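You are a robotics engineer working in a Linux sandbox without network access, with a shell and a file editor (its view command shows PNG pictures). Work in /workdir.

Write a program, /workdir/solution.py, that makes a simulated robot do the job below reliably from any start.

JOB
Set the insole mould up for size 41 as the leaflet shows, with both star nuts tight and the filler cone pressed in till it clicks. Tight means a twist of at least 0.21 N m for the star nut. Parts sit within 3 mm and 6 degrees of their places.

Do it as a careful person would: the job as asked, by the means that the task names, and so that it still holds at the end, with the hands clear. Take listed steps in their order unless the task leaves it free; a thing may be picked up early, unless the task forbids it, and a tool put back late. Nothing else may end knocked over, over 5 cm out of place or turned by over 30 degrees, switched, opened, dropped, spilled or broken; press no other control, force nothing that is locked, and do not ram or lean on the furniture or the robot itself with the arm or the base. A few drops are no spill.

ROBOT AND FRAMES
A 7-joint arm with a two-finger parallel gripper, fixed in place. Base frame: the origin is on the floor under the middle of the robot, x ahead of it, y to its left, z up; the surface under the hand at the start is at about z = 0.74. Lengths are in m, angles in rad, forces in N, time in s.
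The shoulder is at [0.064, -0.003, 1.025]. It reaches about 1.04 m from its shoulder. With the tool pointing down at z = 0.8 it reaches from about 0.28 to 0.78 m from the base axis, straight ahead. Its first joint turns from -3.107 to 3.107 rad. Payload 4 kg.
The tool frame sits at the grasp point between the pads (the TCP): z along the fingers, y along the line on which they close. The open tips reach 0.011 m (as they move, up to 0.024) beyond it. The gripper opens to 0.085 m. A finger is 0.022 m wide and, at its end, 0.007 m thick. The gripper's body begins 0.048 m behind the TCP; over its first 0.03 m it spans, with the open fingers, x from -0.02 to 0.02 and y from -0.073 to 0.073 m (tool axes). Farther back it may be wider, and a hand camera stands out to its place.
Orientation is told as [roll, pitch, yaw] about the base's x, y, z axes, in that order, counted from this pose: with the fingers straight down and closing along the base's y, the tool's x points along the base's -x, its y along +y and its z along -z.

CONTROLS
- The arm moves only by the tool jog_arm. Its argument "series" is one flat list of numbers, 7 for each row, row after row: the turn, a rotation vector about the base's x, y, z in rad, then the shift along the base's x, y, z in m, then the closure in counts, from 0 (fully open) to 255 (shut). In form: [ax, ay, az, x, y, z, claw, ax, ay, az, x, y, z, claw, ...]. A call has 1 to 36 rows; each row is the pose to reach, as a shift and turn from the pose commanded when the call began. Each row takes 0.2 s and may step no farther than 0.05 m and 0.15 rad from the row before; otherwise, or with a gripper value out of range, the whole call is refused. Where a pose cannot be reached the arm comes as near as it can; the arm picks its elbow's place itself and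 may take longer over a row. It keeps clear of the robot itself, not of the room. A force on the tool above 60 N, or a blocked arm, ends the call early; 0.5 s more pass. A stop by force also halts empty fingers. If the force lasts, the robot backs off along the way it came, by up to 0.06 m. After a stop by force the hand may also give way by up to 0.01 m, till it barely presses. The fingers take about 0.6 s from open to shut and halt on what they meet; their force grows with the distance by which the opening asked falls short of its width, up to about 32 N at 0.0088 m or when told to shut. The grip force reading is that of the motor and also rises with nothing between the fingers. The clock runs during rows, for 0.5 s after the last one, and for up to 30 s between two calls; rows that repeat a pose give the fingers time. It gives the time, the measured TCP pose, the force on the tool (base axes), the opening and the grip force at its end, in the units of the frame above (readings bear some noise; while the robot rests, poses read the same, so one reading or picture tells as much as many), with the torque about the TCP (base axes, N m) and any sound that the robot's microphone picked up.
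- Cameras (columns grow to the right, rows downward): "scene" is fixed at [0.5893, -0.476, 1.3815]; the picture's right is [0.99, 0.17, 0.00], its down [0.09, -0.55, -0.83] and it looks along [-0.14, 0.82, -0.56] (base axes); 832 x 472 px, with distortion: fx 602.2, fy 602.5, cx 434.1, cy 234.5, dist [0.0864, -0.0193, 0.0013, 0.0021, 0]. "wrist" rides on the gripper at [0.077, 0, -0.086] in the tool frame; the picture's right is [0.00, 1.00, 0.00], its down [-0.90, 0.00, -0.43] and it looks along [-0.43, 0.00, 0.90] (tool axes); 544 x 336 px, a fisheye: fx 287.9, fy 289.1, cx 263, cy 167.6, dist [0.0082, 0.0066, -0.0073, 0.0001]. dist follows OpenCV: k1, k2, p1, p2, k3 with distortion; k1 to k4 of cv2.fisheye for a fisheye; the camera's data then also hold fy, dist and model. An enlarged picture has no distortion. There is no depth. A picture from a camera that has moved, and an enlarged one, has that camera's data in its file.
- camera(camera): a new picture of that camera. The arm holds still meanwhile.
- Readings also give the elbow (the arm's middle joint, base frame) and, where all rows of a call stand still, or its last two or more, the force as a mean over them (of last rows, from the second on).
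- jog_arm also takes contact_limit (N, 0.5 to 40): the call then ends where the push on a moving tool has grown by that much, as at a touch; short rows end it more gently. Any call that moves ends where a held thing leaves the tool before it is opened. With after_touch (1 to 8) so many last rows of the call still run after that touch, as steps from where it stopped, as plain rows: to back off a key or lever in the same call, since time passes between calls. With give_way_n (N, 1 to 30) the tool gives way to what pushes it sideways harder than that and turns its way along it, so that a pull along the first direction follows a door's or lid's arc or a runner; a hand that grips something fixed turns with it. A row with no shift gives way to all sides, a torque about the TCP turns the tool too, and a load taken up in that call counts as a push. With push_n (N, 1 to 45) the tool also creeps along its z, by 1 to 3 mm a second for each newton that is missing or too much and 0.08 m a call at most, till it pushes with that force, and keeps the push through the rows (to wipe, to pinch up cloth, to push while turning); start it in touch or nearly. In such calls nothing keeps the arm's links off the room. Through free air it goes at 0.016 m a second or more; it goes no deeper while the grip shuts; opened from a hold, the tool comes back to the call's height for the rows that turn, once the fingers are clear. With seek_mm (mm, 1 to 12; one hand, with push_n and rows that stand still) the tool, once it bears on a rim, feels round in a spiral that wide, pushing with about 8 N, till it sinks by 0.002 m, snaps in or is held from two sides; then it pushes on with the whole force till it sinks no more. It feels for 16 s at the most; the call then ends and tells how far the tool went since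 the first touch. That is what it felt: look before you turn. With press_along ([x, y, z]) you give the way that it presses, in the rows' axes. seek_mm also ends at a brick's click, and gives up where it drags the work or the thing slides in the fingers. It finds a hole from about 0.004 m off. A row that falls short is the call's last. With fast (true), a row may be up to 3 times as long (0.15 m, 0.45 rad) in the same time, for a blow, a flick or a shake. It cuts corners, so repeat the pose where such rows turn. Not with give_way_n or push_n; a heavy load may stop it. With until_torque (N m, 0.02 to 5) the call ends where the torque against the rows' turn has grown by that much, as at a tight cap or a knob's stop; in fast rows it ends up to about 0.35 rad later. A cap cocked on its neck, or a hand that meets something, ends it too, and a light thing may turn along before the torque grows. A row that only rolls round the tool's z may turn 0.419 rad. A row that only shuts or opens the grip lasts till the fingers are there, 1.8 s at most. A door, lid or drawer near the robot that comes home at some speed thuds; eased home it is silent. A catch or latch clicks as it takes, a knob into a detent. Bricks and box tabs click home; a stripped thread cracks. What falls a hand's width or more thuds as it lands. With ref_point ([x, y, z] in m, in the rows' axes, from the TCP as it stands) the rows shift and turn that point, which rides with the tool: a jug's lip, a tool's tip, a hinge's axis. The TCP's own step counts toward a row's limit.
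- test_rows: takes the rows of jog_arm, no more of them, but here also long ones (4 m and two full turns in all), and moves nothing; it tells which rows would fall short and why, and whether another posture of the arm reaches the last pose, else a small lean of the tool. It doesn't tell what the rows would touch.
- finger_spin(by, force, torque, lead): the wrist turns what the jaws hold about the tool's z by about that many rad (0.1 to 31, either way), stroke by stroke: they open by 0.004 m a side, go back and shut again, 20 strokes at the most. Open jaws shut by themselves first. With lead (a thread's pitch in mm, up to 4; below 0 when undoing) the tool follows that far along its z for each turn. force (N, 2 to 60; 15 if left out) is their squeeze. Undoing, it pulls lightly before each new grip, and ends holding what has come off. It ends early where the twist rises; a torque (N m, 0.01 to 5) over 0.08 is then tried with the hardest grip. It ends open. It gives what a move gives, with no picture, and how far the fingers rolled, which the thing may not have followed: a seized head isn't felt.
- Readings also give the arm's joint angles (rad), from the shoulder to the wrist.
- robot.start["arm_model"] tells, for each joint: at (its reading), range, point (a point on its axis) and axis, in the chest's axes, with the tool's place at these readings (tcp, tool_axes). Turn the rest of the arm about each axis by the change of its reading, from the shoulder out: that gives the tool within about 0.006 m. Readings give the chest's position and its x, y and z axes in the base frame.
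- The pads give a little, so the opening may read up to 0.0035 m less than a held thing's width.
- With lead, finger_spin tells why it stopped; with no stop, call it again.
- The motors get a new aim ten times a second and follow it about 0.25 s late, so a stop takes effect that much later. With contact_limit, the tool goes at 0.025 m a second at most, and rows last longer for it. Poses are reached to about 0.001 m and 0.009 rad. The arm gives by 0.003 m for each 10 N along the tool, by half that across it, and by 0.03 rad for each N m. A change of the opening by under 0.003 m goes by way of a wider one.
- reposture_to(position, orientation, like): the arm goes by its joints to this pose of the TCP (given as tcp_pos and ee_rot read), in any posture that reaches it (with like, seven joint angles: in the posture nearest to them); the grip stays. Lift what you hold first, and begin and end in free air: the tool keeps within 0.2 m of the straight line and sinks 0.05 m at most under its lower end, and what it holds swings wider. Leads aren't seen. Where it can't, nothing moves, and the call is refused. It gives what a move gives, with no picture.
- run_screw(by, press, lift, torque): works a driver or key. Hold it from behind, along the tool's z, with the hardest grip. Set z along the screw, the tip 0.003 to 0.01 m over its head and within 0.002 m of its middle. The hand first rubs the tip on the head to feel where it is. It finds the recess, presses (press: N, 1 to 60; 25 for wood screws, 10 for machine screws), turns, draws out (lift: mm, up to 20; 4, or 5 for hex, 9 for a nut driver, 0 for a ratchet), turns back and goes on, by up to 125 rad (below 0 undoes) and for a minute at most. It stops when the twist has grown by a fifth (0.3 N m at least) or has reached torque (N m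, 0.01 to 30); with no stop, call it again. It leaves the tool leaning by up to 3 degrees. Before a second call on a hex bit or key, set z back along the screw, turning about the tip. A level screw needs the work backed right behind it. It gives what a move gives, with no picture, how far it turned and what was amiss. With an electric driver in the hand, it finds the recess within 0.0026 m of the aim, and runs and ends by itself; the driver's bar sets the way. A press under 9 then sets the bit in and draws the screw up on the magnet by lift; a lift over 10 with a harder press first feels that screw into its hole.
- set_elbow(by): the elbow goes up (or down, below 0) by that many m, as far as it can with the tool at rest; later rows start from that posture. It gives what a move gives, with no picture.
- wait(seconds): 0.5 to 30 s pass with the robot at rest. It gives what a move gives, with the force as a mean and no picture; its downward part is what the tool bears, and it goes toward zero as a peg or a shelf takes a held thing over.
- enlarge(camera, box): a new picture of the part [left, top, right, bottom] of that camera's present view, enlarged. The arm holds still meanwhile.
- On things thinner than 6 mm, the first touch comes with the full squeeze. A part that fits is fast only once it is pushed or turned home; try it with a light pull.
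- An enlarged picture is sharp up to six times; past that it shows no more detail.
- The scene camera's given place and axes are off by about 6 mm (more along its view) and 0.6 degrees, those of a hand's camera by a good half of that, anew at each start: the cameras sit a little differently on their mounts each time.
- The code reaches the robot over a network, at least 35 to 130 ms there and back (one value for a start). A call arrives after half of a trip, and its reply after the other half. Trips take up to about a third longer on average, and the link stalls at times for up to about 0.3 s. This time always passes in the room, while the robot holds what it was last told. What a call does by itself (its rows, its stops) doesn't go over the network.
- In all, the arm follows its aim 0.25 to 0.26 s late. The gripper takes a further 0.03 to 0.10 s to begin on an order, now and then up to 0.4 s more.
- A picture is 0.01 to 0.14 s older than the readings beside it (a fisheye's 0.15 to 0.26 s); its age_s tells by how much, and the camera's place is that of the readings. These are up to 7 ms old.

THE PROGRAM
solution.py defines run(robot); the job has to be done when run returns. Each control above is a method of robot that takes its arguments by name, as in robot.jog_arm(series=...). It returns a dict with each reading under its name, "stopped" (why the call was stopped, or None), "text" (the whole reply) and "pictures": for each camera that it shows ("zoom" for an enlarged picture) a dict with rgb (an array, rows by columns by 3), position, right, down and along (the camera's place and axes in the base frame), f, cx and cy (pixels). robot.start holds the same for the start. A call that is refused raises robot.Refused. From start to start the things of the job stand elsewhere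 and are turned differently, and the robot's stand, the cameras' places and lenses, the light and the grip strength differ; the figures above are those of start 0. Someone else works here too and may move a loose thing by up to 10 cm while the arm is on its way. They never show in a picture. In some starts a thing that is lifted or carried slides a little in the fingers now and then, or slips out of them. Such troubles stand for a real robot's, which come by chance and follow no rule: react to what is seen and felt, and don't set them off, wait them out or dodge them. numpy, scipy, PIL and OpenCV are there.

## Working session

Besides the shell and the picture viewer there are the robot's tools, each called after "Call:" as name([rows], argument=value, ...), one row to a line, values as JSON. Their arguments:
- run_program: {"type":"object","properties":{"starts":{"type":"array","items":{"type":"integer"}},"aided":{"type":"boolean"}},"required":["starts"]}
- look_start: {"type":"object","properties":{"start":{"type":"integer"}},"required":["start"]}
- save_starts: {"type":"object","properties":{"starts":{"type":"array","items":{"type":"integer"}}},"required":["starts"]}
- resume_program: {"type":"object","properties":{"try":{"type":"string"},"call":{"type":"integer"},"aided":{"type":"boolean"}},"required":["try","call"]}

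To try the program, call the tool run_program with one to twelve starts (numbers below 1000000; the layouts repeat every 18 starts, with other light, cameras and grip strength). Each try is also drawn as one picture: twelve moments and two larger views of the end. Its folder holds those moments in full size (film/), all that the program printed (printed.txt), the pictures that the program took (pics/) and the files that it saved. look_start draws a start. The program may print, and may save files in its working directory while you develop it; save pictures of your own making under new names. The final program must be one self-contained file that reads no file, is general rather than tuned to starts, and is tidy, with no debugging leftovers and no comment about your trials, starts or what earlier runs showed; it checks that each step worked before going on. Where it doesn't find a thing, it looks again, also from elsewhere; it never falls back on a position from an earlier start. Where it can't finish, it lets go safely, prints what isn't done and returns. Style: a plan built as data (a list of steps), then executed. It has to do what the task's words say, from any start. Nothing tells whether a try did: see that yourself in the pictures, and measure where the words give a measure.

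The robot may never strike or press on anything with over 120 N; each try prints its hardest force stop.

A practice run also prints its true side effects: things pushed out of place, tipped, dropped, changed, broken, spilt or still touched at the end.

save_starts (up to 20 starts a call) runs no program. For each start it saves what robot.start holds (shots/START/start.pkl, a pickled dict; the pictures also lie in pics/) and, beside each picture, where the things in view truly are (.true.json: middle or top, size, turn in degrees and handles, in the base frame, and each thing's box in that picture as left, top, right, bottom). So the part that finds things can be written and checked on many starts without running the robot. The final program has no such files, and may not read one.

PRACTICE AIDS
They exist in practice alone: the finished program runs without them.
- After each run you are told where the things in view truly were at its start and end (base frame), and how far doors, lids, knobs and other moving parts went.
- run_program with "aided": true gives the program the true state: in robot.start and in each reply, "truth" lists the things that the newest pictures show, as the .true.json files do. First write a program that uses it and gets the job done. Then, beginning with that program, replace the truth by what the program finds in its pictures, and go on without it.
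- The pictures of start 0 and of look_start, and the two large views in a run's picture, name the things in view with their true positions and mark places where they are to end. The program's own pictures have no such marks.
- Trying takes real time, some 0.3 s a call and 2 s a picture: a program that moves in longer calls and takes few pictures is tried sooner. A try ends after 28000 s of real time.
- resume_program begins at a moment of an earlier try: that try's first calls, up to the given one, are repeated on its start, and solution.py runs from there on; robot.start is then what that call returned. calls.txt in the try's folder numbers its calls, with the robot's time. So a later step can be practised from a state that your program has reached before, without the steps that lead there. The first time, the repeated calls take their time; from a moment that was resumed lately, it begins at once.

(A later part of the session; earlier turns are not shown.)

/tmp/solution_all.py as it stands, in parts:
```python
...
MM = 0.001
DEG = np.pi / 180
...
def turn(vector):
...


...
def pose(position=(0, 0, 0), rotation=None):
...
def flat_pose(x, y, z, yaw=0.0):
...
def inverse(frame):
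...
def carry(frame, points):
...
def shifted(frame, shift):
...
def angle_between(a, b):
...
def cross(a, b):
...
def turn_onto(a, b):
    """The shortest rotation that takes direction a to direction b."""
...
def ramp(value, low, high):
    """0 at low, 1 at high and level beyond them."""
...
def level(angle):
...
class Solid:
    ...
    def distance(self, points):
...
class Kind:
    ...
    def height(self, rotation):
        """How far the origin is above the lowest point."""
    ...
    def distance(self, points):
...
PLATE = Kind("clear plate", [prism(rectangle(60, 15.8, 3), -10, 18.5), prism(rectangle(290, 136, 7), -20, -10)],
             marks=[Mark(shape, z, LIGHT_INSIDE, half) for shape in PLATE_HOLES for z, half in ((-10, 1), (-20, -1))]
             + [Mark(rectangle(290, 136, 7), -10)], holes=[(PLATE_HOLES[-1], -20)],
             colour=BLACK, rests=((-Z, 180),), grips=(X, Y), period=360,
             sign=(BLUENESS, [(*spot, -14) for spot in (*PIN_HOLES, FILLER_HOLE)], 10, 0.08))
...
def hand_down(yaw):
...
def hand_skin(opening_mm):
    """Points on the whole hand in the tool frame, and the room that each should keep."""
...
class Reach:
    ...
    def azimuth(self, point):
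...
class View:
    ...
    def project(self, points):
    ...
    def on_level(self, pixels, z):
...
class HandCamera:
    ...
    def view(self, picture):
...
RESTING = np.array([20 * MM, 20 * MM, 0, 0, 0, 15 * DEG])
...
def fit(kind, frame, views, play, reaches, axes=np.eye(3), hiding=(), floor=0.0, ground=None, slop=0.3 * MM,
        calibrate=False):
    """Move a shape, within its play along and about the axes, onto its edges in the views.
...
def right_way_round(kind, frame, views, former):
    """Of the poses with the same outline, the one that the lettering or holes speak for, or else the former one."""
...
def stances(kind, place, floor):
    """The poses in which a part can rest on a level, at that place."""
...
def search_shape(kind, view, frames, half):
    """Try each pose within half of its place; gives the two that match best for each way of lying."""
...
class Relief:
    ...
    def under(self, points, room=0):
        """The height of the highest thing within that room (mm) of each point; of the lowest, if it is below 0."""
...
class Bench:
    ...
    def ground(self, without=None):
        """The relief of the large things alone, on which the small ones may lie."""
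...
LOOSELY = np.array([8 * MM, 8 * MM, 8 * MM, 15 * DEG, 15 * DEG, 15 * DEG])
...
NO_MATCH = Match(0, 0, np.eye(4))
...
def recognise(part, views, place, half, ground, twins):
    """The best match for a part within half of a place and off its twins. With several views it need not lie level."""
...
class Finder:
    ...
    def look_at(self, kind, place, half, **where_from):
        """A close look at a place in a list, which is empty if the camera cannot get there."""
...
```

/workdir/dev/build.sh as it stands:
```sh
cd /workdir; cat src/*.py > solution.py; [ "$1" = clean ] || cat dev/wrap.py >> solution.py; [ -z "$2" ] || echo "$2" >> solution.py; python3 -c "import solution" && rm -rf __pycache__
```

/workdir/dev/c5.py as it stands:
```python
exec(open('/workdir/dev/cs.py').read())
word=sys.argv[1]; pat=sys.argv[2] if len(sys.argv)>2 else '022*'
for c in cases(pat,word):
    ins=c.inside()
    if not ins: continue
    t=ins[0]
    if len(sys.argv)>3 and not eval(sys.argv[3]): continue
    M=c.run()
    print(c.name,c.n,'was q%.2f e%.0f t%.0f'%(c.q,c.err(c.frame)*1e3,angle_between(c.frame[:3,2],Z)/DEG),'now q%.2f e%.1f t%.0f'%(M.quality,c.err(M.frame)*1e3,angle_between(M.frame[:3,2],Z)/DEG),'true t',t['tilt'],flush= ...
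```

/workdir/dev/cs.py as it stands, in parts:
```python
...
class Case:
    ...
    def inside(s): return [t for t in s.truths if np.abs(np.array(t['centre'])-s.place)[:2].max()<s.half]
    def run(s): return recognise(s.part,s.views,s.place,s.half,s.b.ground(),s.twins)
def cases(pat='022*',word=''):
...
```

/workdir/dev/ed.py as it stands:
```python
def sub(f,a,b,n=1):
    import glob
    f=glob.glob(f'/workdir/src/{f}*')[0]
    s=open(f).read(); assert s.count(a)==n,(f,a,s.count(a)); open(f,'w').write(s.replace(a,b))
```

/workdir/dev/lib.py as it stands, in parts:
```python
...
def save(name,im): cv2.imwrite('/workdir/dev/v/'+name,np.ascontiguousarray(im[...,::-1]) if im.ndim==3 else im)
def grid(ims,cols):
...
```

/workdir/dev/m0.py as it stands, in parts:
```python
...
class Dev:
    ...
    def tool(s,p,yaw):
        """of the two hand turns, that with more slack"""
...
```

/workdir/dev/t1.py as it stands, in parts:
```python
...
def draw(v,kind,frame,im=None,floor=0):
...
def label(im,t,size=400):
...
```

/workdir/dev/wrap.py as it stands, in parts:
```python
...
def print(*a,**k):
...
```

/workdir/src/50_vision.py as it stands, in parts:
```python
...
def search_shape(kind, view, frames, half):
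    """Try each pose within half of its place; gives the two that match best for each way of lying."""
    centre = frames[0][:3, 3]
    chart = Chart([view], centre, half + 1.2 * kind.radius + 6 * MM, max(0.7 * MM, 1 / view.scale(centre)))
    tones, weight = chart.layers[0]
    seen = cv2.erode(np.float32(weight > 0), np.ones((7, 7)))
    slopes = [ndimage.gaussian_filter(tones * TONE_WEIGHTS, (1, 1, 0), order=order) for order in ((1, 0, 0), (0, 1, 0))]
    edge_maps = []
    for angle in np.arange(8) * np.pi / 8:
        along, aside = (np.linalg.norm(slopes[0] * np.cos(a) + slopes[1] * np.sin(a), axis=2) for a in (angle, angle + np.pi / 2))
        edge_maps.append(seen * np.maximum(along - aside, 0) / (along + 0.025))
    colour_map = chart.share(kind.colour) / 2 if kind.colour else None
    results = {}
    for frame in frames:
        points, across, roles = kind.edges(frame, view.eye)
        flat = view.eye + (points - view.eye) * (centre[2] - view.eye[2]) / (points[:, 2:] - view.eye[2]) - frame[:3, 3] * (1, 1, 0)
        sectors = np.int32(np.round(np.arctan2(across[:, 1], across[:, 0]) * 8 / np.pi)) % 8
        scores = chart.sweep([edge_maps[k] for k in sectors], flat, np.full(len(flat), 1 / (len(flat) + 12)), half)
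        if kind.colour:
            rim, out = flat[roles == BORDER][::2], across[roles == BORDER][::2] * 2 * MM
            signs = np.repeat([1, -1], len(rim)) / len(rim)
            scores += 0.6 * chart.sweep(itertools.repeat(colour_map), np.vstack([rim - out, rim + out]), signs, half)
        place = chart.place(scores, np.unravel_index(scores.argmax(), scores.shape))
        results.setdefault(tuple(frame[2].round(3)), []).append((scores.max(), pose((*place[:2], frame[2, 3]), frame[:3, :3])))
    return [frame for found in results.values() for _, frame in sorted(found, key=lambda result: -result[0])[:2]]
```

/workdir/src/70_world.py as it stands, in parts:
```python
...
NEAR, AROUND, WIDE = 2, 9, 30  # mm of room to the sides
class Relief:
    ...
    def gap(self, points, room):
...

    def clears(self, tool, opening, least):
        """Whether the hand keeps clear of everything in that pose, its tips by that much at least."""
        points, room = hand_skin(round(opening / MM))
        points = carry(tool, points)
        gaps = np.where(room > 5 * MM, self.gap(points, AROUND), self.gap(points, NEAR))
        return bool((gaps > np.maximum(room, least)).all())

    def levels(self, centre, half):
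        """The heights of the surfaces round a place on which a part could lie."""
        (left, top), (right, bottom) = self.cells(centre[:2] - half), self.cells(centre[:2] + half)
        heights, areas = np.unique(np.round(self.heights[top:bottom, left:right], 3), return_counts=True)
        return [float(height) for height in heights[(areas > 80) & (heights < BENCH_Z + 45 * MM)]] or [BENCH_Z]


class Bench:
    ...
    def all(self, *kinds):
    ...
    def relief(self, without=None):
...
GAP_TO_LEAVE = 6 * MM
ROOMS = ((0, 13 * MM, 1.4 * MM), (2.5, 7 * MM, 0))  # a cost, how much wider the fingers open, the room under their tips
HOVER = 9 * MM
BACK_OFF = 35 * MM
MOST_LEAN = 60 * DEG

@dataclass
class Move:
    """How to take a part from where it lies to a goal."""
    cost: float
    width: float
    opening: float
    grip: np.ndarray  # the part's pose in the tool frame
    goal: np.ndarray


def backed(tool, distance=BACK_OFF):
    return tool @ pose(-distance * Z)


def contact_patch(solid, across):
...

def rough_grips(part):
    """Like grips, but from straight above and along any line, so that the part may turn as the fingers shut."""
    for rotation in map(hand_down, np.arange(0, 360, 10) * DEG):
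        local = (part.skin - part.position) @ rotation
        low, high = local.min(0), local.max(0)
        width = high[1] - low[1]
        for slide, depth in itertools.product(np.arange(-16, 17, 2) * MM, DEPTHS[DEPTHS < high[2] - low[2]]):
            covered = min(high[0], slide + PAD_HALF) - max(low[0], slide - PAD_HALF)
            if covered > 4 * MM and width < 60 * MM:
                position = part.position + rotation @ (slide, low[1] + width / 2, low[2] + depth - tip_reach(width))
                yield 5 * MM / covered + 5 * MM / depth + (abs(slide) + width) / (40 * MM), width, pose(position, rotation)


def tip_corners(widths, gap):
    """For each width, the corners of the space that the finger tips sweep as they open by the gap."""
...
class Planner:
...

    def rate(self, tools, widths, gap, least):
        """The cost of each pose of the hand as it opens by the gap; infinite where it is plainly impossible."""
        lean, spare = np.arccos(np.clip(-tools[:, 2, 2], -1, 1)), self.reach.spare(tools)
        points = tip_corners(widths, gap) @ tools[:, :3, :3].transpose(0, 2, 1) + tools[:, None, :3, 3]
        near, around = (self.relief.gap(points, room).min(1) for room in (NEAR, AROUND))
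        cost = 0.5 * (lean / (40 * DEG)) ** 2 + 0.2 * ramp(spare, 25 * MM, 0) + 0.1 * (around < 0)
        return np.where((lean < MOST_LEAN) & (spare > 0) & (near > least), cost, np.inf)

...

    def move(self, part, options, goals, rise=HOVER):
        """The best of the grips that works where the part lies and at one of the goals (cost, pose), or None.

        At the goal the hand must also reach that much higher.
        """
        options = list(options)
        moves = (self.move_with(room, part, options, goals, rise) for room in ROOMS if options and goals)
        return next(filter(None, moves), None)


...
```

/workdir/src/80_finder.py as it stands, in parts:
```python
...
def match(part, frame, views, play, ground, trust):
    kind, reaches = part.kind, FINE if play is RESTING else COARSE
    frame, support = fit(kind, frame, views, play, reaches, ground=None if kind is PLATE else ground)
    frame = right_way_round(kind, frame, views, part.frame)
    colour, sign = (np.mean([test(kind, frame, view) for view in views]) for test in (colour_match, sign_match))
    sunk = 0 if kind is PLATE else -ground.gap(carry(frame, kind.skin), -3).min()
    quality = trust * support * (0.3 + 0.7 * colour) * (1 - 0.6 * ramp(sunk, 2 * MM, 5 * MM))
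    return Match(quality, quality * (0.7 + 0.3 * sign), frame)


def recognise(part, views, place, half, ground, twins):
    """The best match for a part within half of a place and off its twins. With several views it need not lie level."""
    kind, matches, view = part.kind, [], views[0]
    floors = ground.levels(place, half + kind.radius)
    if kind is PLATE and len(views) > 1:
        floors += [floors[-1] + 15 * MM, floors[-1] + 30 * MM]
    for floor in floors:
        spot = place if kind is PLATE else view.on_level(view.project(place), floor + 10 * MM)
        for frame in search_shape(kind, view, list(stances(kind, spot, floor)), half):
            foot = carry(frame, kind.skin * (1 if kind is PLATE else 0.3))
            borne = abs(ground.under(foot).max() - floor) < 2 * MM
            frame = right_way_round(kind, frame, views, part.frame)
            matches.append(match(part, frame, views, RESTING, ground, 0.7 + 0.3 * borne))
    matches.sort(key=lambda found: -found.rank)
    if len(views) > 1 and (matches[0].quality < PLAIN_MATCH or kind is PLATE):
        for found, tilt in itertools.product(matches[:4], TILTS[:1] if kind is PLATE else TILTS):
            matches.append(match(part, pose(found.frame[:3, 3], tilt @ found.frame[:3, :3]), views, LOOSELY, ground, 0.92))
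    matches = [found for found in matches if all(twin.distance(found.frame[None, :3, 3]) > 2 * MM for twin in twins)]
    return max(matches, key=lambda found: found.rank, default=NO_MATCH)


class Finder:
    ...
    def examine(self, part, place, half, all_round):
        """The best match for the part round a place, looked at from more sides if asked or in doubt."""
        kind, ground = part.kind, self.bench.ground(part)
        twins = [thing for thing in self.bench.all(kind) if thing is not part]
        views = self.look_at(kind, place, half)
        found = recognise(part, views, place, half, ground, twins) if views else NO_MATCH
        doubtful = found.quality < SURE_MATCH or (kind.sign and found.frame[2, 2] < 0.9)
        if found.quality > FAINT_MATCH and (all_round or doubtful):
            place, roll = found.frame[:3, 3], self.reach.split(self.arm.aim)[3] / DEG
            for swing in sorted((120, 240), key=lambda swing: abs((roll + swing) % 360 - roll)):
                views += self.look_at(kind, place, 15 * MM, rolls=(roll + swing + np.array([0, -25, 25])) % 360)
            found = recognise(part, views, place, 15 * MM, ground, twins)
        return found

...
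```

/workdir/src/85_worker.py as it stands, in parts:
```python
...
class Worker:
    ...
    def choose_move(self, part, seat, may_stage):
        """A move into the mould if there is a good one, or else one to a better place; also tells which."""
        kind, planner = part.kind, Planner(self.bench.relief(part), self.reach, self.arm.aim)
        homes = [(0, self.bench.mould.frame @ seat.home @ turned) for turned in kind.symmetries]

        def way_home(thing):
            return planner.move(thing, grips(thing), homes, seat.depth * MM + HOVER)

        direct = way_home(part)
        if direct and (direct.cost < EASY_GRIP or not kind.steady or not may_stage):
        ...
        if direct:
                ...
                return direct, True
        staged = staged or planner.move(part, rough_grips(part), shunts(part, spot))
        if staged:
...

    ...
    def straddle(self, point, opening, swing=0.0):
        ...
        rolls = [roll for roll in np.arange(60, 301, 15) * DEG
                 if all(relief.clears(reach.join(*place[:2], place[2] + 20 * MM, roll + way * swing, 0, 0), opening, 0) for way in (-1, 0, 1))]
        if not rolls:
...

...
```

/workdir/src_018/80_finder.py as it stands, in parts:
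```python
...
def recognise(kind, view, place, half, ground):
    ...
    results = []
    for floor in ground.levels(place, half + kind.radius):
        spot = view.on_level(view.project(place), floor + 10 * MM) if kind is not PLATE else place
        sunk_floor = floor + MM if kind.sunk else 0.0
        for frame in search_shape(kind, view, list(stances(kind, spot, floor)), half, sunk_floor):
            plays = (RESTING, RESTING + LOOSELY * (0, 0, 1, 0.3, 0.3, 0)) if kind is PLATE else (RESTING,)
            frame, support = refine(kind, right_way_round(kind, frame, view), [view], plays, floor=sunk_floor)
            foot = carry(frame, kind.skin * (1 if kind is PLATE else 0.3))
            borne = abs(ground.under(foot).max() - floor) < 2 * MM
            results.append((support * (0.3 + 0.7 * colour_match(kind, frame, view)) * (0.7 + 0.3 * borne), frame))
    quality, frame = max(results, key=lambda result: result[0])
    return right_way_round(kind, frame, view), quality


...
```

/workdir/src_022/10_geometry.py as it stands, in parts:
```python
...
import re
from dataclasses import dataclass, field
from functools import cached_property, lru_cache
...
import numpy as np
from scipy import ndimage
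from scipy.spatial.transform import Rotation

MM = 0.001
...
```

View /workdir/dev/v/a.png

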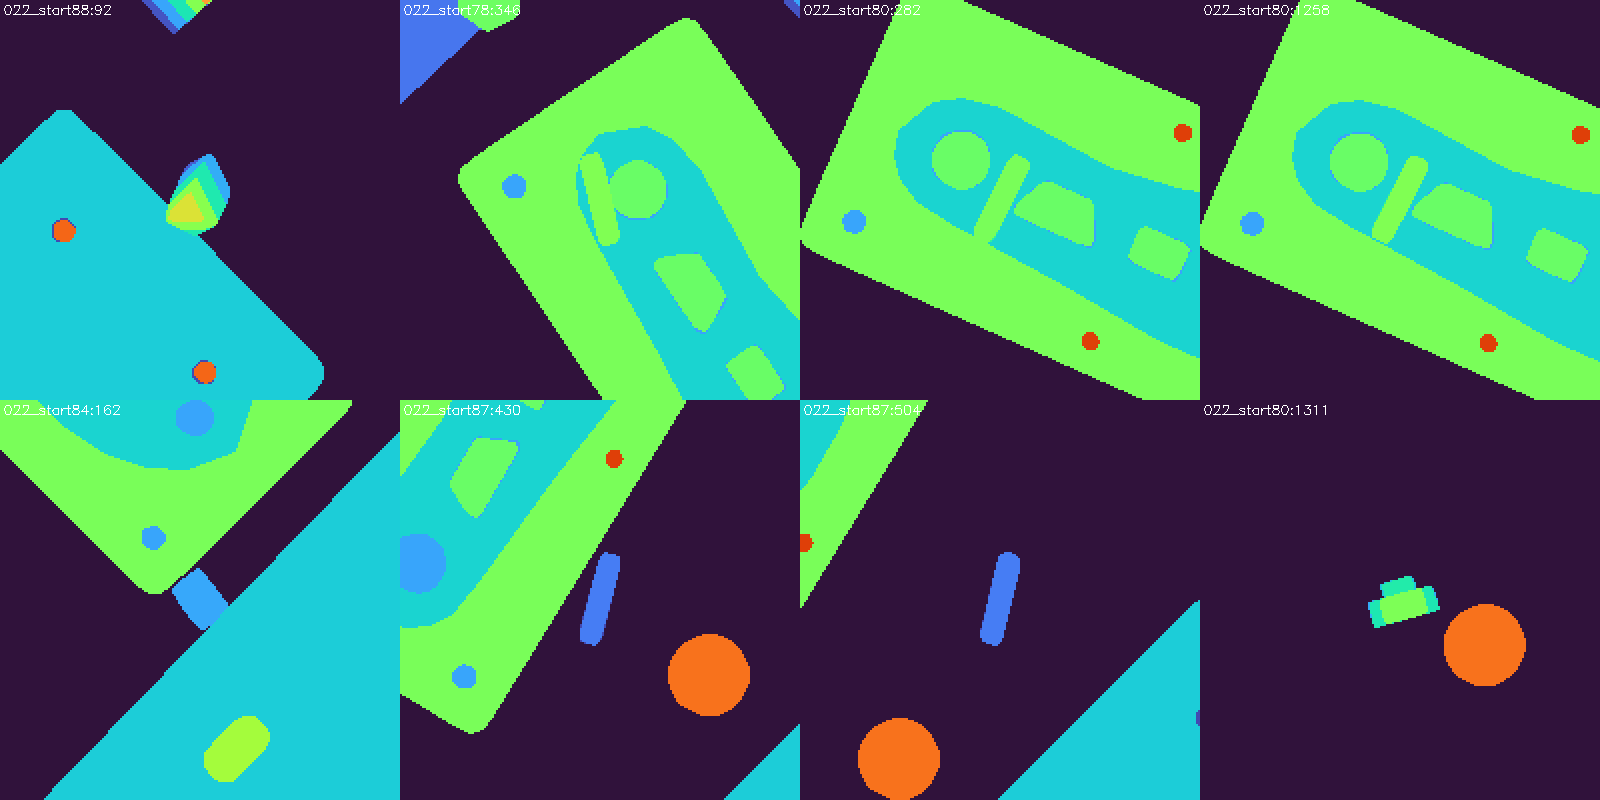

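```bash
cd /workdir; cat > /tmp/e1.py <<'EOF'
exec(open('/workdir/dev/ed.py').read())
sub('70',"""    def clears(self, tool, opening, least):
        \"\"\"Whether the hand keeps clear of everything in that pose, its tips by that much at least.\"\"\"
        points, room = hand_skin(round(opening / MM))
        points = carry(tool, points)
        gaps = np.where(room > 5 * MM, self.gap(points, AROUND), self.gap(points, NEAR))
        return bool((gaps > np.maximum(room, least)).all())
""","""    def clears(self, tool, opening, under=0.0, aside=NEAR):
        \"\"\"Whether the hand keeps clear of everything in that pose, with that much room for its tips.\"\"\"
        points, room = hand_skin(round(opening / MM))
        points = carry(tool, points)
        gaps = np.where(room > 5 * MM, self.gap(points, AROUND), self.gap(points, aside))
        return bool((gaps > np.maximum(room, under)).all())
""")
sub('70',"""ROOMS = ((0, 13 * MM, 1.4 * MM), (2.5, 7 * MM, 0))  # a cost, how much wider the fingers open, the room under their tips
""","")
sub('70',"""@dataclass
class Move:""","""@dataclass
class Room:
    \"\"\"The space that the finger tips keep under them and (in mm) aside, and how much wider they open.\"\"\"
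    under: float
    aside: int
    gap: float
    cost: float


ROOMS = (Room(1.4 * MM, NEAR, 13 * MM, 0), Room(0, NEAR, 7 * MM, 2.5), Room(0, 0, 5 * MM, 5))


@dataclass
class Move:""")
s=open('/workdir/src/70_world.py').read()
a=s.index('    def rate(self, tools'); b=s.index('    def move(self, part')
s=s[:a]+'''    def rate(self, tools, widths, room):
        """The cost of each pose of the hand as it opens; infinite where it is plainly impossible."""
        lean, spare = np.arccos(np.clip(-tools[:, 2, 2], -1, 1)), self.reach.spare(tools)
        points = tip_corners(widths, room.gap) @ tools[:, :3, :3].transpose(0, 2, 1) + tools[:, None, :3, 3]
        near, around = (self.relief.gap(points, aside).min(1) for aside in (room.aside, AROUND))
        cost = 0.5 * (lean / (40 * DEG)) ** 2 + 0.2 * ramp(spare, 25 * MM, 0) + 0.1 * (around < 0)
        return np.where((lean < MOST_LEAN) & (spare > 0) & (near > room.under), cost, np.inf)

    def workable(self, tool, width, room, rise):
        hands = (tool, width), (tool, width + room.gap), (backed(tool), width + room.gap)
        return (min(map(self.reach.slack, (tool, shifted(tool, rise * Z), backed(tool, 15 * MM)))) > 0
                and all(self.relief.clears(*hand, room.under, room.aside) for hand in hands))

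    def move_with(self, room, part, options, goals, rise):
        costs, widths, picks = map(np.array, zip(*options))
        costs += room.cost + self.rate(picks, widths, room) - 0.01 * picks[:, :3, 0] @ self.tool[:3, 0]
        for miss in part.misses:
            costs += 0.3 * ramp((picks[:, :3, :3] * miss).sum((1, 2)), 2.6, 3)
        costs, widths, picks = (array[np.isfinite(costs)] for array in (costs, widths, picks))

        @lru_cache(maxsize=None)
        def can_take(index):
            hand = carry(backed(picks[index], -2 * MM), hand_skin(round(widths[index] / MM) + 4)[0])
            return self.workable(picks[index], widths[index], room, 15 * MM) and part.distance(hand).min() > 0

        motions, leaving = [goal @ inverse(part.frame) for _, goal in goals], replace(room, gap=GAP_TO_LEAVE)
        totals = np.array([costs + cost + self.rate(motion @ picks, widths, leaving) - 0.01 * motion[0, 0]
                           for (cost, _), motion in zip(goals, motions)])
        for flat in np.argsort(totals, axis=None)[:np.isfinite(totals).sum()]:
            choice, index = np.unravel_index(flat, totals.shape)
            if can_take(index) and self.workable(motions[choice] @ picks[index], widths[index], leaving, rise):
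                return Move(totals[choice, index], widths[index], widths[index] + room.gap,
                            inverse(picks[index]) @ part.frame, goals[choice][1])
        return None

'''+s[b:]
open('/workdir/src/70_world.py','w').write(s)
sub('10',"import dataclass, field","import dataclass, field, replace")
sub('70','''def rough_grips(part):
    """Like grips, but from straight above and along any line, so that the part may turn as the fingers shut."""
    for rotation in map(hand_down, np.arange(0, 360, 10) * DEG):
''','''def rough_grips(part, outward):
    """Like grips, but from above and along any line, so that the part may turn as the fingers shut."""
    for lean, yaw in itertools.product(np.array([0, 15, 30]) * DEG, np.arange(0, 360, 7.5) * DEG):
        rotation = turn(lean * cross(outward, Z)) @ hand_down(yaw)
''')
sub('85',"rough_grips(part), shunts","rough_grips(part, level(self.reach.azimuth(part.position))), shunts")
sub('85',"opening, 0) for way","opening) for way")
EOF
python3 /tmp/e1.py; sh dev/build.sh;  python3 dev/c4.py 022_start88:92 022_start78:346 022_start80:282 022_start80:1258 022_start84:162 022_start87:430 022_start87:504 022_start80:1311
```

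```text
022_start88:92 arch core(742 322 756 y66 t129) S1.4/w25/15>15(720 28 757 y66 t129) S1.8/w21/23>58(720 28 747 y54 t180) 0.6/w21/0>0(439 449 761 y138 t180) 2s
022_start78:346 guide pin(350 535 764 y14 t89) S3.0/w45/15>15(244 456 745 y-16 t89) 5.0/w10/37>52(307 541 777 y79 t0) 4s
022_start80:282 guide pin(449 372 764 y63 t90) S2.4/w22/15>15(508 184 745 y93 t90) 5.0/w10/45>45(376 361 776 y-84 t180) 4s
022_start80:1258 guide pin(450 373 764 y18 t88) S2.6/w22/15>15(508 184 746 y48 t88) 5.0/w10/30>58(376 361 776 y126 t0) 4s
022_start84:162 size plug 41(548 200 747 y-53 t0) 6.4/w18/20>20(475 347 761 y-45 t0) 1s
022_start87:430 guide pin(429 359 745 y75 t90) S2.1/w45/0>0(680 56 745 y75 t90) 5.0/w10/45>45(361 320 776 y-106 t180) 4s
022_start87:504 guide pin(534 401 745 y77 t90) 5.1/w10/37>53(361 320 776 y-46 t180) 0s
022_start80:1311 star nut(390 151 755 y-164 t90) S4.9/w29/30>30(508 184 755 y106 t90) S2.8/w29/38>48(508 184 752 y-164 t20) 0.4/w29/0>0(494 301 796 y-144 t0) 1s
```

```bash
cd /workdir; ls runs/020_start61 | grep -v '^o[0-9]' | head -20; grep -n "pick clear plate" runs/020_start61/trace.txt | cut -c1-200; sed -n 250,256p runs/020_start61/calls.txt | cut -c1-250; cat dev/p1.py | head -60
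```

```text
calls.txt
film.png
printed.txt
solution.py
trace.txt
293: 321 #210  pick clear plate(149.5 729.5 767.0 y125.5 t0.1) Move(c0.42 w16 lean>10 goal(461.8 433.4 789.0 y-45.1 t0.0))
250 390.0 s camera
251 391.7 s jog_arm
252 392.9 s jog_arm
253 394.1 s jog_arm
254 397.0 s jog_arm
255 398.3 s jog_arm
256 406.8 s jog_arm
exec(open('/workdir/dev/t1.py').read().split("if __name__")[0])
KIND['grey size plug']=SPARE_PLUG
class Fake(Worker):
    def __init__(s): pass
for n in ([int(a) for a in sys.argv[1:]] or LOGS):
    L,m,V,C,F,s,t=setup(n); S=pickle.load(open(f'shots/{n}/start.pkl','rb'))
    w=Fake(); w.reach=Reach(S); w.bench=Bench(w.reach.shoulder); w.arm=type('A',(),{'aim':w.reach.join(.8,.5,.9,np.pi,0,0)})
    b=w.bench; b.things=[find_fixture(LEAFLET,V),Thing(MOULD,F)]; b.chart=Chart(V,BENCH_MIDDLE+BENCH_Z*Z,.56,4*MM)
    for t in truth(n):
        K=KIND.get(t['name'])
        if K in (PARTS_BOARD,LID_BOARD) and not b.all(K): G=tframe(t); G[2,3]=.74; b.things.append(Thing(K,G))
    out=[]
    for t in sorted(truth(n),key=lambda t:'plate' not in t['name']):
        K=KIND.get(t['name'])
        if K and K not in FIXTURES:
            G=tframe(t); G[2,3]=t['foot_top_z'][0]+K.height(G)
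            c=[v for u,v in C if u['name']==t['name'] and length(np.array(u['centre'])-t['centre'])<.003]
            if c:
                t0=time.time(); M=recognise(Thing(K,np.eye(4)),[c[0]],np.array(t["centre"])+.005,.015,b.ground(None),[]); H,q=M.frame,M.quality; e=length(H[:3,3]-t['centre'])
                if q<.6 or e>.005 or K.sign and abs((heading(H[:,0])/DEG-t['yaw']+180)%360-180)>5: out.append(f"!{K.name} q{q:.2f} e{e*1e3:.0f} y{heading(H[:,0])/DEG-t['yaw']:.0f} {time.time()-t0:.1f}s")
                if t['tilt'] not in (0,180): G=H
            b.things.append(Thing(K,G,True))
    for seat in [st[2] for st in PLAN if st[1] is Worker.place]:
        p=w.loose_part(seat); t0=time.time(); o=seat.kind.name.split()[0 if 'core' in seat.kind.name else 1][:4]
        for k in range(4):
            try: mv,d=w.choose_move(p,seat,k<3)
            except Setback: o+=' NONE'; break
            a=p.frame@inverse(mv.grip); g=mv.goal@inverse(mv.grip)
            o+=f" {'' if d else 'S'}{mv.cost:.1f}/w{mv.width*1e3:.0f}"+(f"/{angle_between(a[:3,2],-Z)/DEG:.0f}>{angle_between(g[:3,2],-Z)/DEG:.0f}" if min(-a[2,2],-g[2,2])<.999 else '')
            p.frame=mv.goal
            if d: break
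            if angle_between(p.frame[:3,2]*np.sign(p.frame[2,2]),Z)<.8: R=turn_onto(p.frame[:3,2]*np.sign(p.frame[2,2]),Z)@p.frame[:3,:3]; p.frame=pose((*p.position[:2],.74+p.kind.height(R)),R)
        p.seat=inverse(F)@p.frame
        out.append(o+(f" {time.time()-t0:.0f}s" if time.time()-t0>3 else ''))
    print(n,' | '.join(out),flush=True)
```

```bash
cd /workdir; python3 dev/c5.py plate '022*' 2>&1 | tail -50
```

```text
022/75/0048 1 was q0.65 e1 t0 now q0.64 e1.2 t0 true t 0
022/75/0052 3 was q0.76 e2 t0 now q0.76 e1.7 t0 true t 0
022/75/0668 1 was q0.38 e19 t0 now q0.39 e20.3 t0 true t 17
022/75/0672 3 was q0.27 e14 t2 now q0.29 e13.5 t2 true t 17
022/75/0717 1 was q0.30 e43 t0 now q0.30 e43.4 t0 true t 17
022/75/0740 1 was q0.30 e43 t0 now q0.31 e43.4 t0 true t 17
022/75/0763 1 was q0.29 e43 t0 now q0.30 e40.4 t0 true t 17
022/75/0809 3 was q0.28 e21 t0 now q0.30 e21.5 t0 true t 17
022/75/0815 1 was q0.30 e49 t0 now q0.31 e43.3 t0 true t 17
022/75/0819 3 was q0.35 e27 t3 now q0.31 e20.4 t0 true t 17
022/75/0842 1 was q0.30 e43 t0 now q0.31 e40.4 t0 true t 17
022/75/0846 3 was q0.33 e7 t1 now q0.35 e26.0 t2 true t 17
022/75/0892 3 was q0.27 e20 t0 now q0.30 e20.6 t0 true t 17
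022/75/0898 1 was q0.29 e43 t0 now q0.30 e19.3 t0 true t 17
022/75/0944 3 was q0.43 e8 t7 now q0.42 e8.7 t6 true t 17
022/75/0950 1 was q0.29 e43 t0 now q0.30 e19.4 t0 true t 17
022/77/0052 1 was q0.62 e0 t0 now q0.61 e0.4 t0 true t 0
022/77/0056 3 was q0.77 e1 t0 now q0.76 e1.1 t0 true t 0
022/77/0836 1 was q0.67 e4 t0 now q0.66 e4.0 t0 true t 0
022/77/0840 3 was q0.77 e1 t1 now q0.77 e1.1 t1 true t 0
022/78/0052 1 was q0.63 e0 t0 now q0.63 e0.3 t0 true t 0
022/78/0056 3 was q0.80 e1 t0 now q0.80 e1.3 t0 true t 0
022/78/0498 1 was q0.70 e2 t0 now q0.68 e1.9 t0 true t 1
022/78/0502 3 was q0.69 e1 t1 now q0.68 e1.3 t1 true t 1
022/80/0048 1 was q0.62 e15 t0 now q0.63 e14.7 t0 true t 0
022/80/0052 3 was q0.79 e2 t0 now q0.78 e1.7 t0 true t 0
022/84/0057 1 was q0.65 e1 t0 now q0.65 e1.1 t0 true t 0
022/84/0061 3 was q0.77 e2 t0 now q0.77 e2.5 t0 true t 0
022/84/2062 1 was q0.28 e26 t0 now q0.31 e25.0 t0 true t 16
022/84/2089 1 was q0.28 e25 t0 now q0.32 e25.4 t0 true t 16
022/84/2116 1 was q0.28 e25 t0 now q0.31 e24.8 t0 true t 16
022/84/2139 1 was q0.33 e24 t0 now q0.35 e25.1 t0 true t 16
022/84/2143 3 was q0.32 e28 t2 now q0.33 e27.2 t0 true t 16
022/84/2163 1 was q0.40 e25 t0 now q0.41 e25.1 t0 true t 16
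022/84/2167 3 was q0.29 e51 t2 now q0.25 e24.2 t0 true t 16
022/84/2196 1 was q0.28 e25 t0 now q0.31 e24.9 t0 true t 16
022/84/2225 1 was q0.26 e25 t0 now q0.30 e24.9 t0 true t 16
022/84/2252 1 was q0.29 e25 t0 now q0.30 e24.9 t0 true t 16
022/84/2275 1 was q0.32 e24 t0 now q0.33 e28.2 t0 true t 16
022/84/2279 3 was q0.32 e27 t2 now q0.34 e25.9 t0 true t 16
022/84/2297 1 was q0.42 e25 t0 now q0.44 e25.3 t0 true t 16
022/84/2301 3 was q0.24 e24 t0 now q0.26 e24.5 t0 true t 16
022/87/0048 1 was q0.63 e1 t0 now q0.63 e1.1 t0 true t 0
022/87/0052 3 was q0.73 e1 t0 now q0.73 e1.4 t0 true t 0
022/88/0048 1 was q0.62 e1 t0 now q0.61 e0.7 t0 true t 0
022/88/0053 3 was q0.77 e2 t0 now q0.77 e2.2 t0 true t 0
022/88/0868 1 was q0.48 e13 t0 now q0.51 e13.3 t0 true t 9
022/88/0872 3 was q0.45 e2 t3 now q0.45 e1.5 t3 true t 9
022/88/0895 1 was q0.50 e14 t0 now q0.52 e14.6 t0 true t 9
022/88/0899 3 was q0.46 e2 t4 now q0.47 e2.3 t4 true t 9
```

```bash
cd /workdir; cat > /tmp/e1.py <<'EOF'
exec(open('/workdir/dev/ed.py').read())
sub('10',"from scipy import ndimage\n","from scipy import ndimage\nfrom scipy.optimize import linprog\n")
sub('50',"results.setdefault(tuple(frame[2].round(3)), [])","results.setdefault(tuple(frame[2, :3].round()), [])")
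sub('70','''    def levels(self, centre, half):''','''    def tipped(self, frame):
        """The pose into which the plate tips when it is let down on the things from a level one."""
        spots = np.mgrid[-142:143:4, -66:67:4, 1:2].reshape(3, -1).T * (MM, MM, 1) @ frame[:3, :3].T
        heights = self.under(frame[:3, 3] + spots, NEAR)
        *slope, height = linprog(Z, -spots, -heights, bounds=(None, None)).x
        rotation = turn_onto(Z, np.r_[np.negative(slope), 1]) @ frame[:3, :3]
        return pose((*frame[:2, 3], height), rotation) @ pose(PLATE.height(frame) * Z)

    def levels(self, centre, half):''')
s=open('/workdir/src/80_finder.py').read()
a=s.index('    floors = ground.levels('); b=s.index('    matches.sort(')
s=s[:a]+'''    for floor in ground.levels(place, half + kind.radius):
        spot = place if kind is PLATE else view.on_level(view.project(place), floor + 10 * MM)
        for frame in search_shape(kind, view, list(stances(kind, spot, floor)), half):
            foot = carry(frame, kind.skin * (1 if kind is PLATE else 0.3))
            borne = abs(ground.under(foot).max() - floor) < 2 * MM
            matches.append(match(part, frame, views, RESTING, ground, 0.7 + 0.3 * borne))
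    if kind is PLATE:
        for frame in search_shape(kind, view, [ground.tipped(frame) for frame in stances(kind, place, 0)], half):
            matches.append(match(part, frame, views, RESTING, ground, 0.92))
'''+s[b:]
s=s.replace('''    frame, support = fit(kind, frame, views, play, reaches, ground=None if kind is PLATE else ground)
''','''    frame = right_way_round(kind, frame, views, part.frame)
    frame, support = fit(kind, frame, views, play, reaches, ground=None if kind is PLATE else ground)
''')
open('/workdir/src/80_finder.py','w').write(s)
EOF
python3 /tmp/e1.py; sh dev/build.sh; time python3 dev/c5.py plate '022*' "t['tilt']>5 and (c.n==3 or c.name[-2:] in ('68','62','17','95'))" 2>&1 | tail -50
```

```text
022/72/0518 3 was q0.68 e2 t10 now q0.67 e2.3 t10 true t 10
022/75/0668 1 was q0.38 e19 t0 now q0.39 e20.3 t0 true t 17
022/75/0672 3 was q0.27 e14 t2 now q0.30 e10.4 t11 true t 17
022/75/0717 1 was q0.30 e43 t0 now q0.33 e10.0 t7 true t 17
022/75/0809 3 was q0.28 e21 t0 now q0.30 e21.5 t0 true t 17
022/75/0819 3 was q0.35 e27 t3 now q0.32 e7.3 t12 true t 17
022/75/0846 3 was q0.33 e7 t1 now q0.35 e26.0 t2 true t 17
022/75/0892 3 was q0.27 e20 t0 now q0.30 e20.6 t0 true t 17
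022/75/0944 3 was q0.43 e8 t7 now q0.29 e20.4 t0 true t 17
022/84/2062 1 was q0.28 e26 t0 now q0.31 e25.0 t0 true t 16
022/84/2143 3 was q0.32 e28 t2 now q0.33 e27.2 t0 true t 16
022/84/2167 3 was q0.29 e51 t2 now q0.39 e5.3 t11 true t 16
022/84/2279 3 was q0.32 e27 t2 now q0.34 e25.9 t0 true t 16
022/84/2301 3 was q0.24 e24 t0 now q0.26 e24.5 t0 true t 16
022/88/0868 1 was q0.48 e13 t0 now q0.51 e13.3 t0 true t 9
022/88/0872 3 was q0.45 e2 t3 now q0.57 e1.8 t10 true t 9
022/88/0895 1 was q0.50 e14 t0 now q0.52 e14.6 t0 true t 9
022/88/0899 3 was q0.46 e2 t4 now q0.58 e1.7 t10 true t 9
real	2m56.206s
user	2m53.140s
sys	0m2.199s
```

```bash
cd /workdir; cat > /tmp/d2.py <<'EOF'
exec(open('/workdir/dev/cs.py').read())
ims=[]
for a in ('022_start75/case0672','022_start84/case2143'):
    c=Case(f'/workdir/runs/{a}.pkl'); t=c.truths[0]; print(t, c.place); g=c.b.ground(); full=c.b.relief()
    for R in (g,full):
        F=R.tipped(flat_pose(*t['centre'],t['yaw']*DEG)); print(F[:3,3]*1e3,angle_between(F[:3,2],Z)/DEG)
    M=match(c.part,F,c.views,LOOSELY,g,1); print(M.quality,M.frame[:3,3]*1e3,angle_between(M.frame[:3,2],Z)/DEG)
    for v in c.views: ims.append(label(draw(v,c.kind,M.frame),c.name))
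save('a.png',grid(ims,3))
EOF
python3 /tmp/d2.py
```

```text
{'name': 'clear mould plate', 'centre': [0.354, 0.61, 0.809], 'size': [0.29, 0.136, 0.04], 'yaw': 106.0, 'tilt': 17, 'foot_top_z': [0.766, 0.851]} [0.35 0.61 0.79]
[351.68 612.2  795.58] 9.189183303313929
[348.33 608.64 808.39] 16.95758122587297
0.74228631231048 [353.88 610.39 807.37] 17.41558798629503
{'name': 'clear mould plate', 'centre': [0.43, 0.426, 0.813], 'size': [0.29, 0.136, 0.04], 'yaw': -31.0, 'tilt': 16, 'foot_top_z': [0.762, 0.863]} [0.44 0.42 0.79]
[427.7  428.31 802.59] 9.379913456796357
[431.14 431.33 811.99] 15.820147159833834
0.6379828894900821 [430.29 426.43 811.22] 16.349017842836567
```

View /workdir/dev/v/a.png

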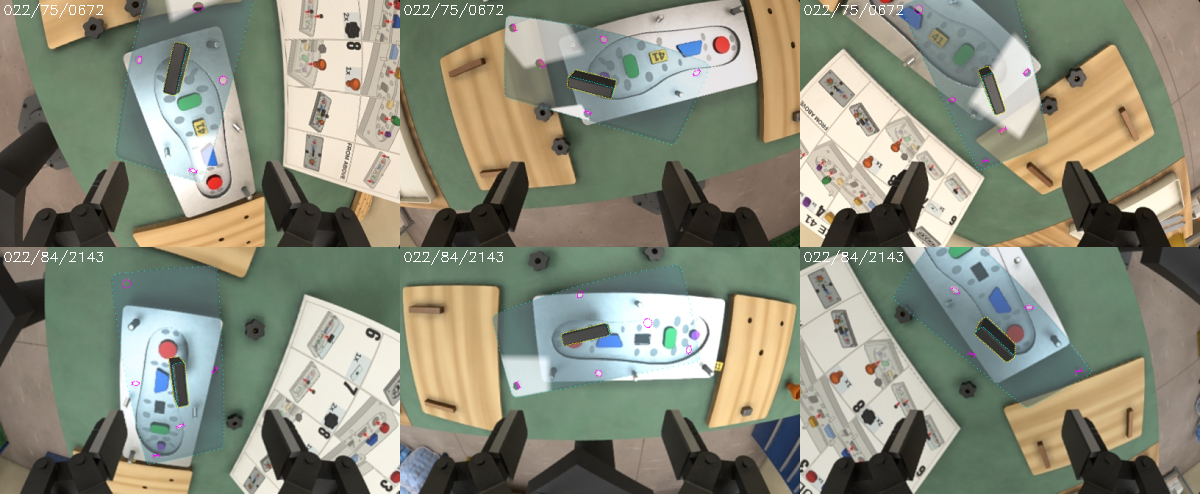

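```bash
cd /workdir; cat > /tmp/e1.py <<'EOF'
exec(open('/workdir/dev/ed.py').read())
sub('80','''def recognise(part, views, place, half, ground, twins):
    """The best match for a part within half of a place and off its twins. With several views it need not lie level."""
    kind, matches, view = part.kind, [], views[0]
''','''def recognise(part, views, place, half, bench):
    """The best match for a part within half of a place and off its twins. With several views it may lie at any slant."""
    kind, matches, view, ground = part.kind, [], views[0], bench.ground(part)
''')
sub('80','''        for frame in search_shape(kind, view, [ground.tipped(frame) for frame in stances(kind, place, 0)], half):
''','''        for frame in search_shape(kind, view, list(map(bench.relief(part).tipped, stances(kind, place, 0))), half):
''')
sub('80','''    matches = [found for found in matches if all(''','''    twins = [thing for thing in bench.all(kind) if thing is not part]
    matches = [found for found in matches if all(''')
sub('80','''        kind, ground = part.kind, self.bench.ground(part)
        twins = [thing for thing in self.bench.all(kind) if thing is not part]
        views = self.look_at(kind, place, half)
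        found = recognise(part, views, place, half, ground, twins) if views else NO_MATCH
''','''        kind, views = part.kind, self.look_at(part.kind, place, half)
        found = recognise(part, views, place, half, self.bench) if views else NO_MATCH
''')
sub('80',"15 * MM, ground, twins)","15 * MM, self.bench)")
EOF
python3 /tmp/e1.py; sed -i 's/s.place,s.half,s.b.ground(),s.twins)/s.place,s.half,s.b)/' dev/cs.py; sed -i 's/.015,b.ground(None),\[\])/.015,b)/' dev/p1.py; sh dev/build.sh; time python3 dev/c5.py plate '022*' "t['tilt']>5 and (c.n==3 or c.name[-2:] in ('68','62','17','95'))" 2>&1 | tail -50
```

```text
022/72/0518 3 was q0.68 e2 t10 now q0.67 e2.3 t10 true t 10
022/75/0668 1 was q0.38 e19 t0 now q0.39 e20.3 t0 true t 17
022/75/0672 3 was q0.27 e14 t2 now q0.68 e1.7 t17 true t 17
022/75/0717 1 was q0.30 e43 t0 now q0.30 e43.4 t0 true t 17
022/75/0809 3 was q0.28 e21 t0 now q0.66 e1.8 t18 true t 17
022/75/0819 3 was q0.35 e27 t3 now q0.63 e2.0 t18 true t 17
022/75/0846 3 was q0.33 e7 t1 now q0.67 e1.8 t17 true t 17
022/75/0892 3 was q0.27 e20 t0 now q0.66 e2.0 t18 true t 17
022/75/0944 3 was q0.43 e8 t7 now q0.66 e2.0 t18 true t 17
022/84/2062 1 was q0.28 e26 t0 now q0.36 e3.9 t2 true t 16
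022/84/2143 3 was q0.32 e28 t2 now q0.59 e1.8 t16 true t 16
022/84/2167 3 was q0.29 e51 t2 now q0.63 e1.8 t16 true t 16
022/84/2279 3 was q0.32 e27 t2 now q0.60 e1.8 t16 true t 16
022/84/2301 3 was q0.24 e24 t0 now q0.63 e1.3 t16 true t 16
022/88/0868 1 was q0.48 e13 t0 now q0.51 e13.3 t0 true t 9
022/88/0872 3 was q0.45 e2 t3 now q0.57 e1.8 t10 true t 9
022/88/0895 1 was q0.50 e14 t0 now q0.52 e14.6 t0 true t 9
022/88/0899 3 was q0.46 e2 t4 now q0.58 e1.7 t10 true t 9
real	2m59.215s
user	2m56.123s
sys	0m1.892s
```

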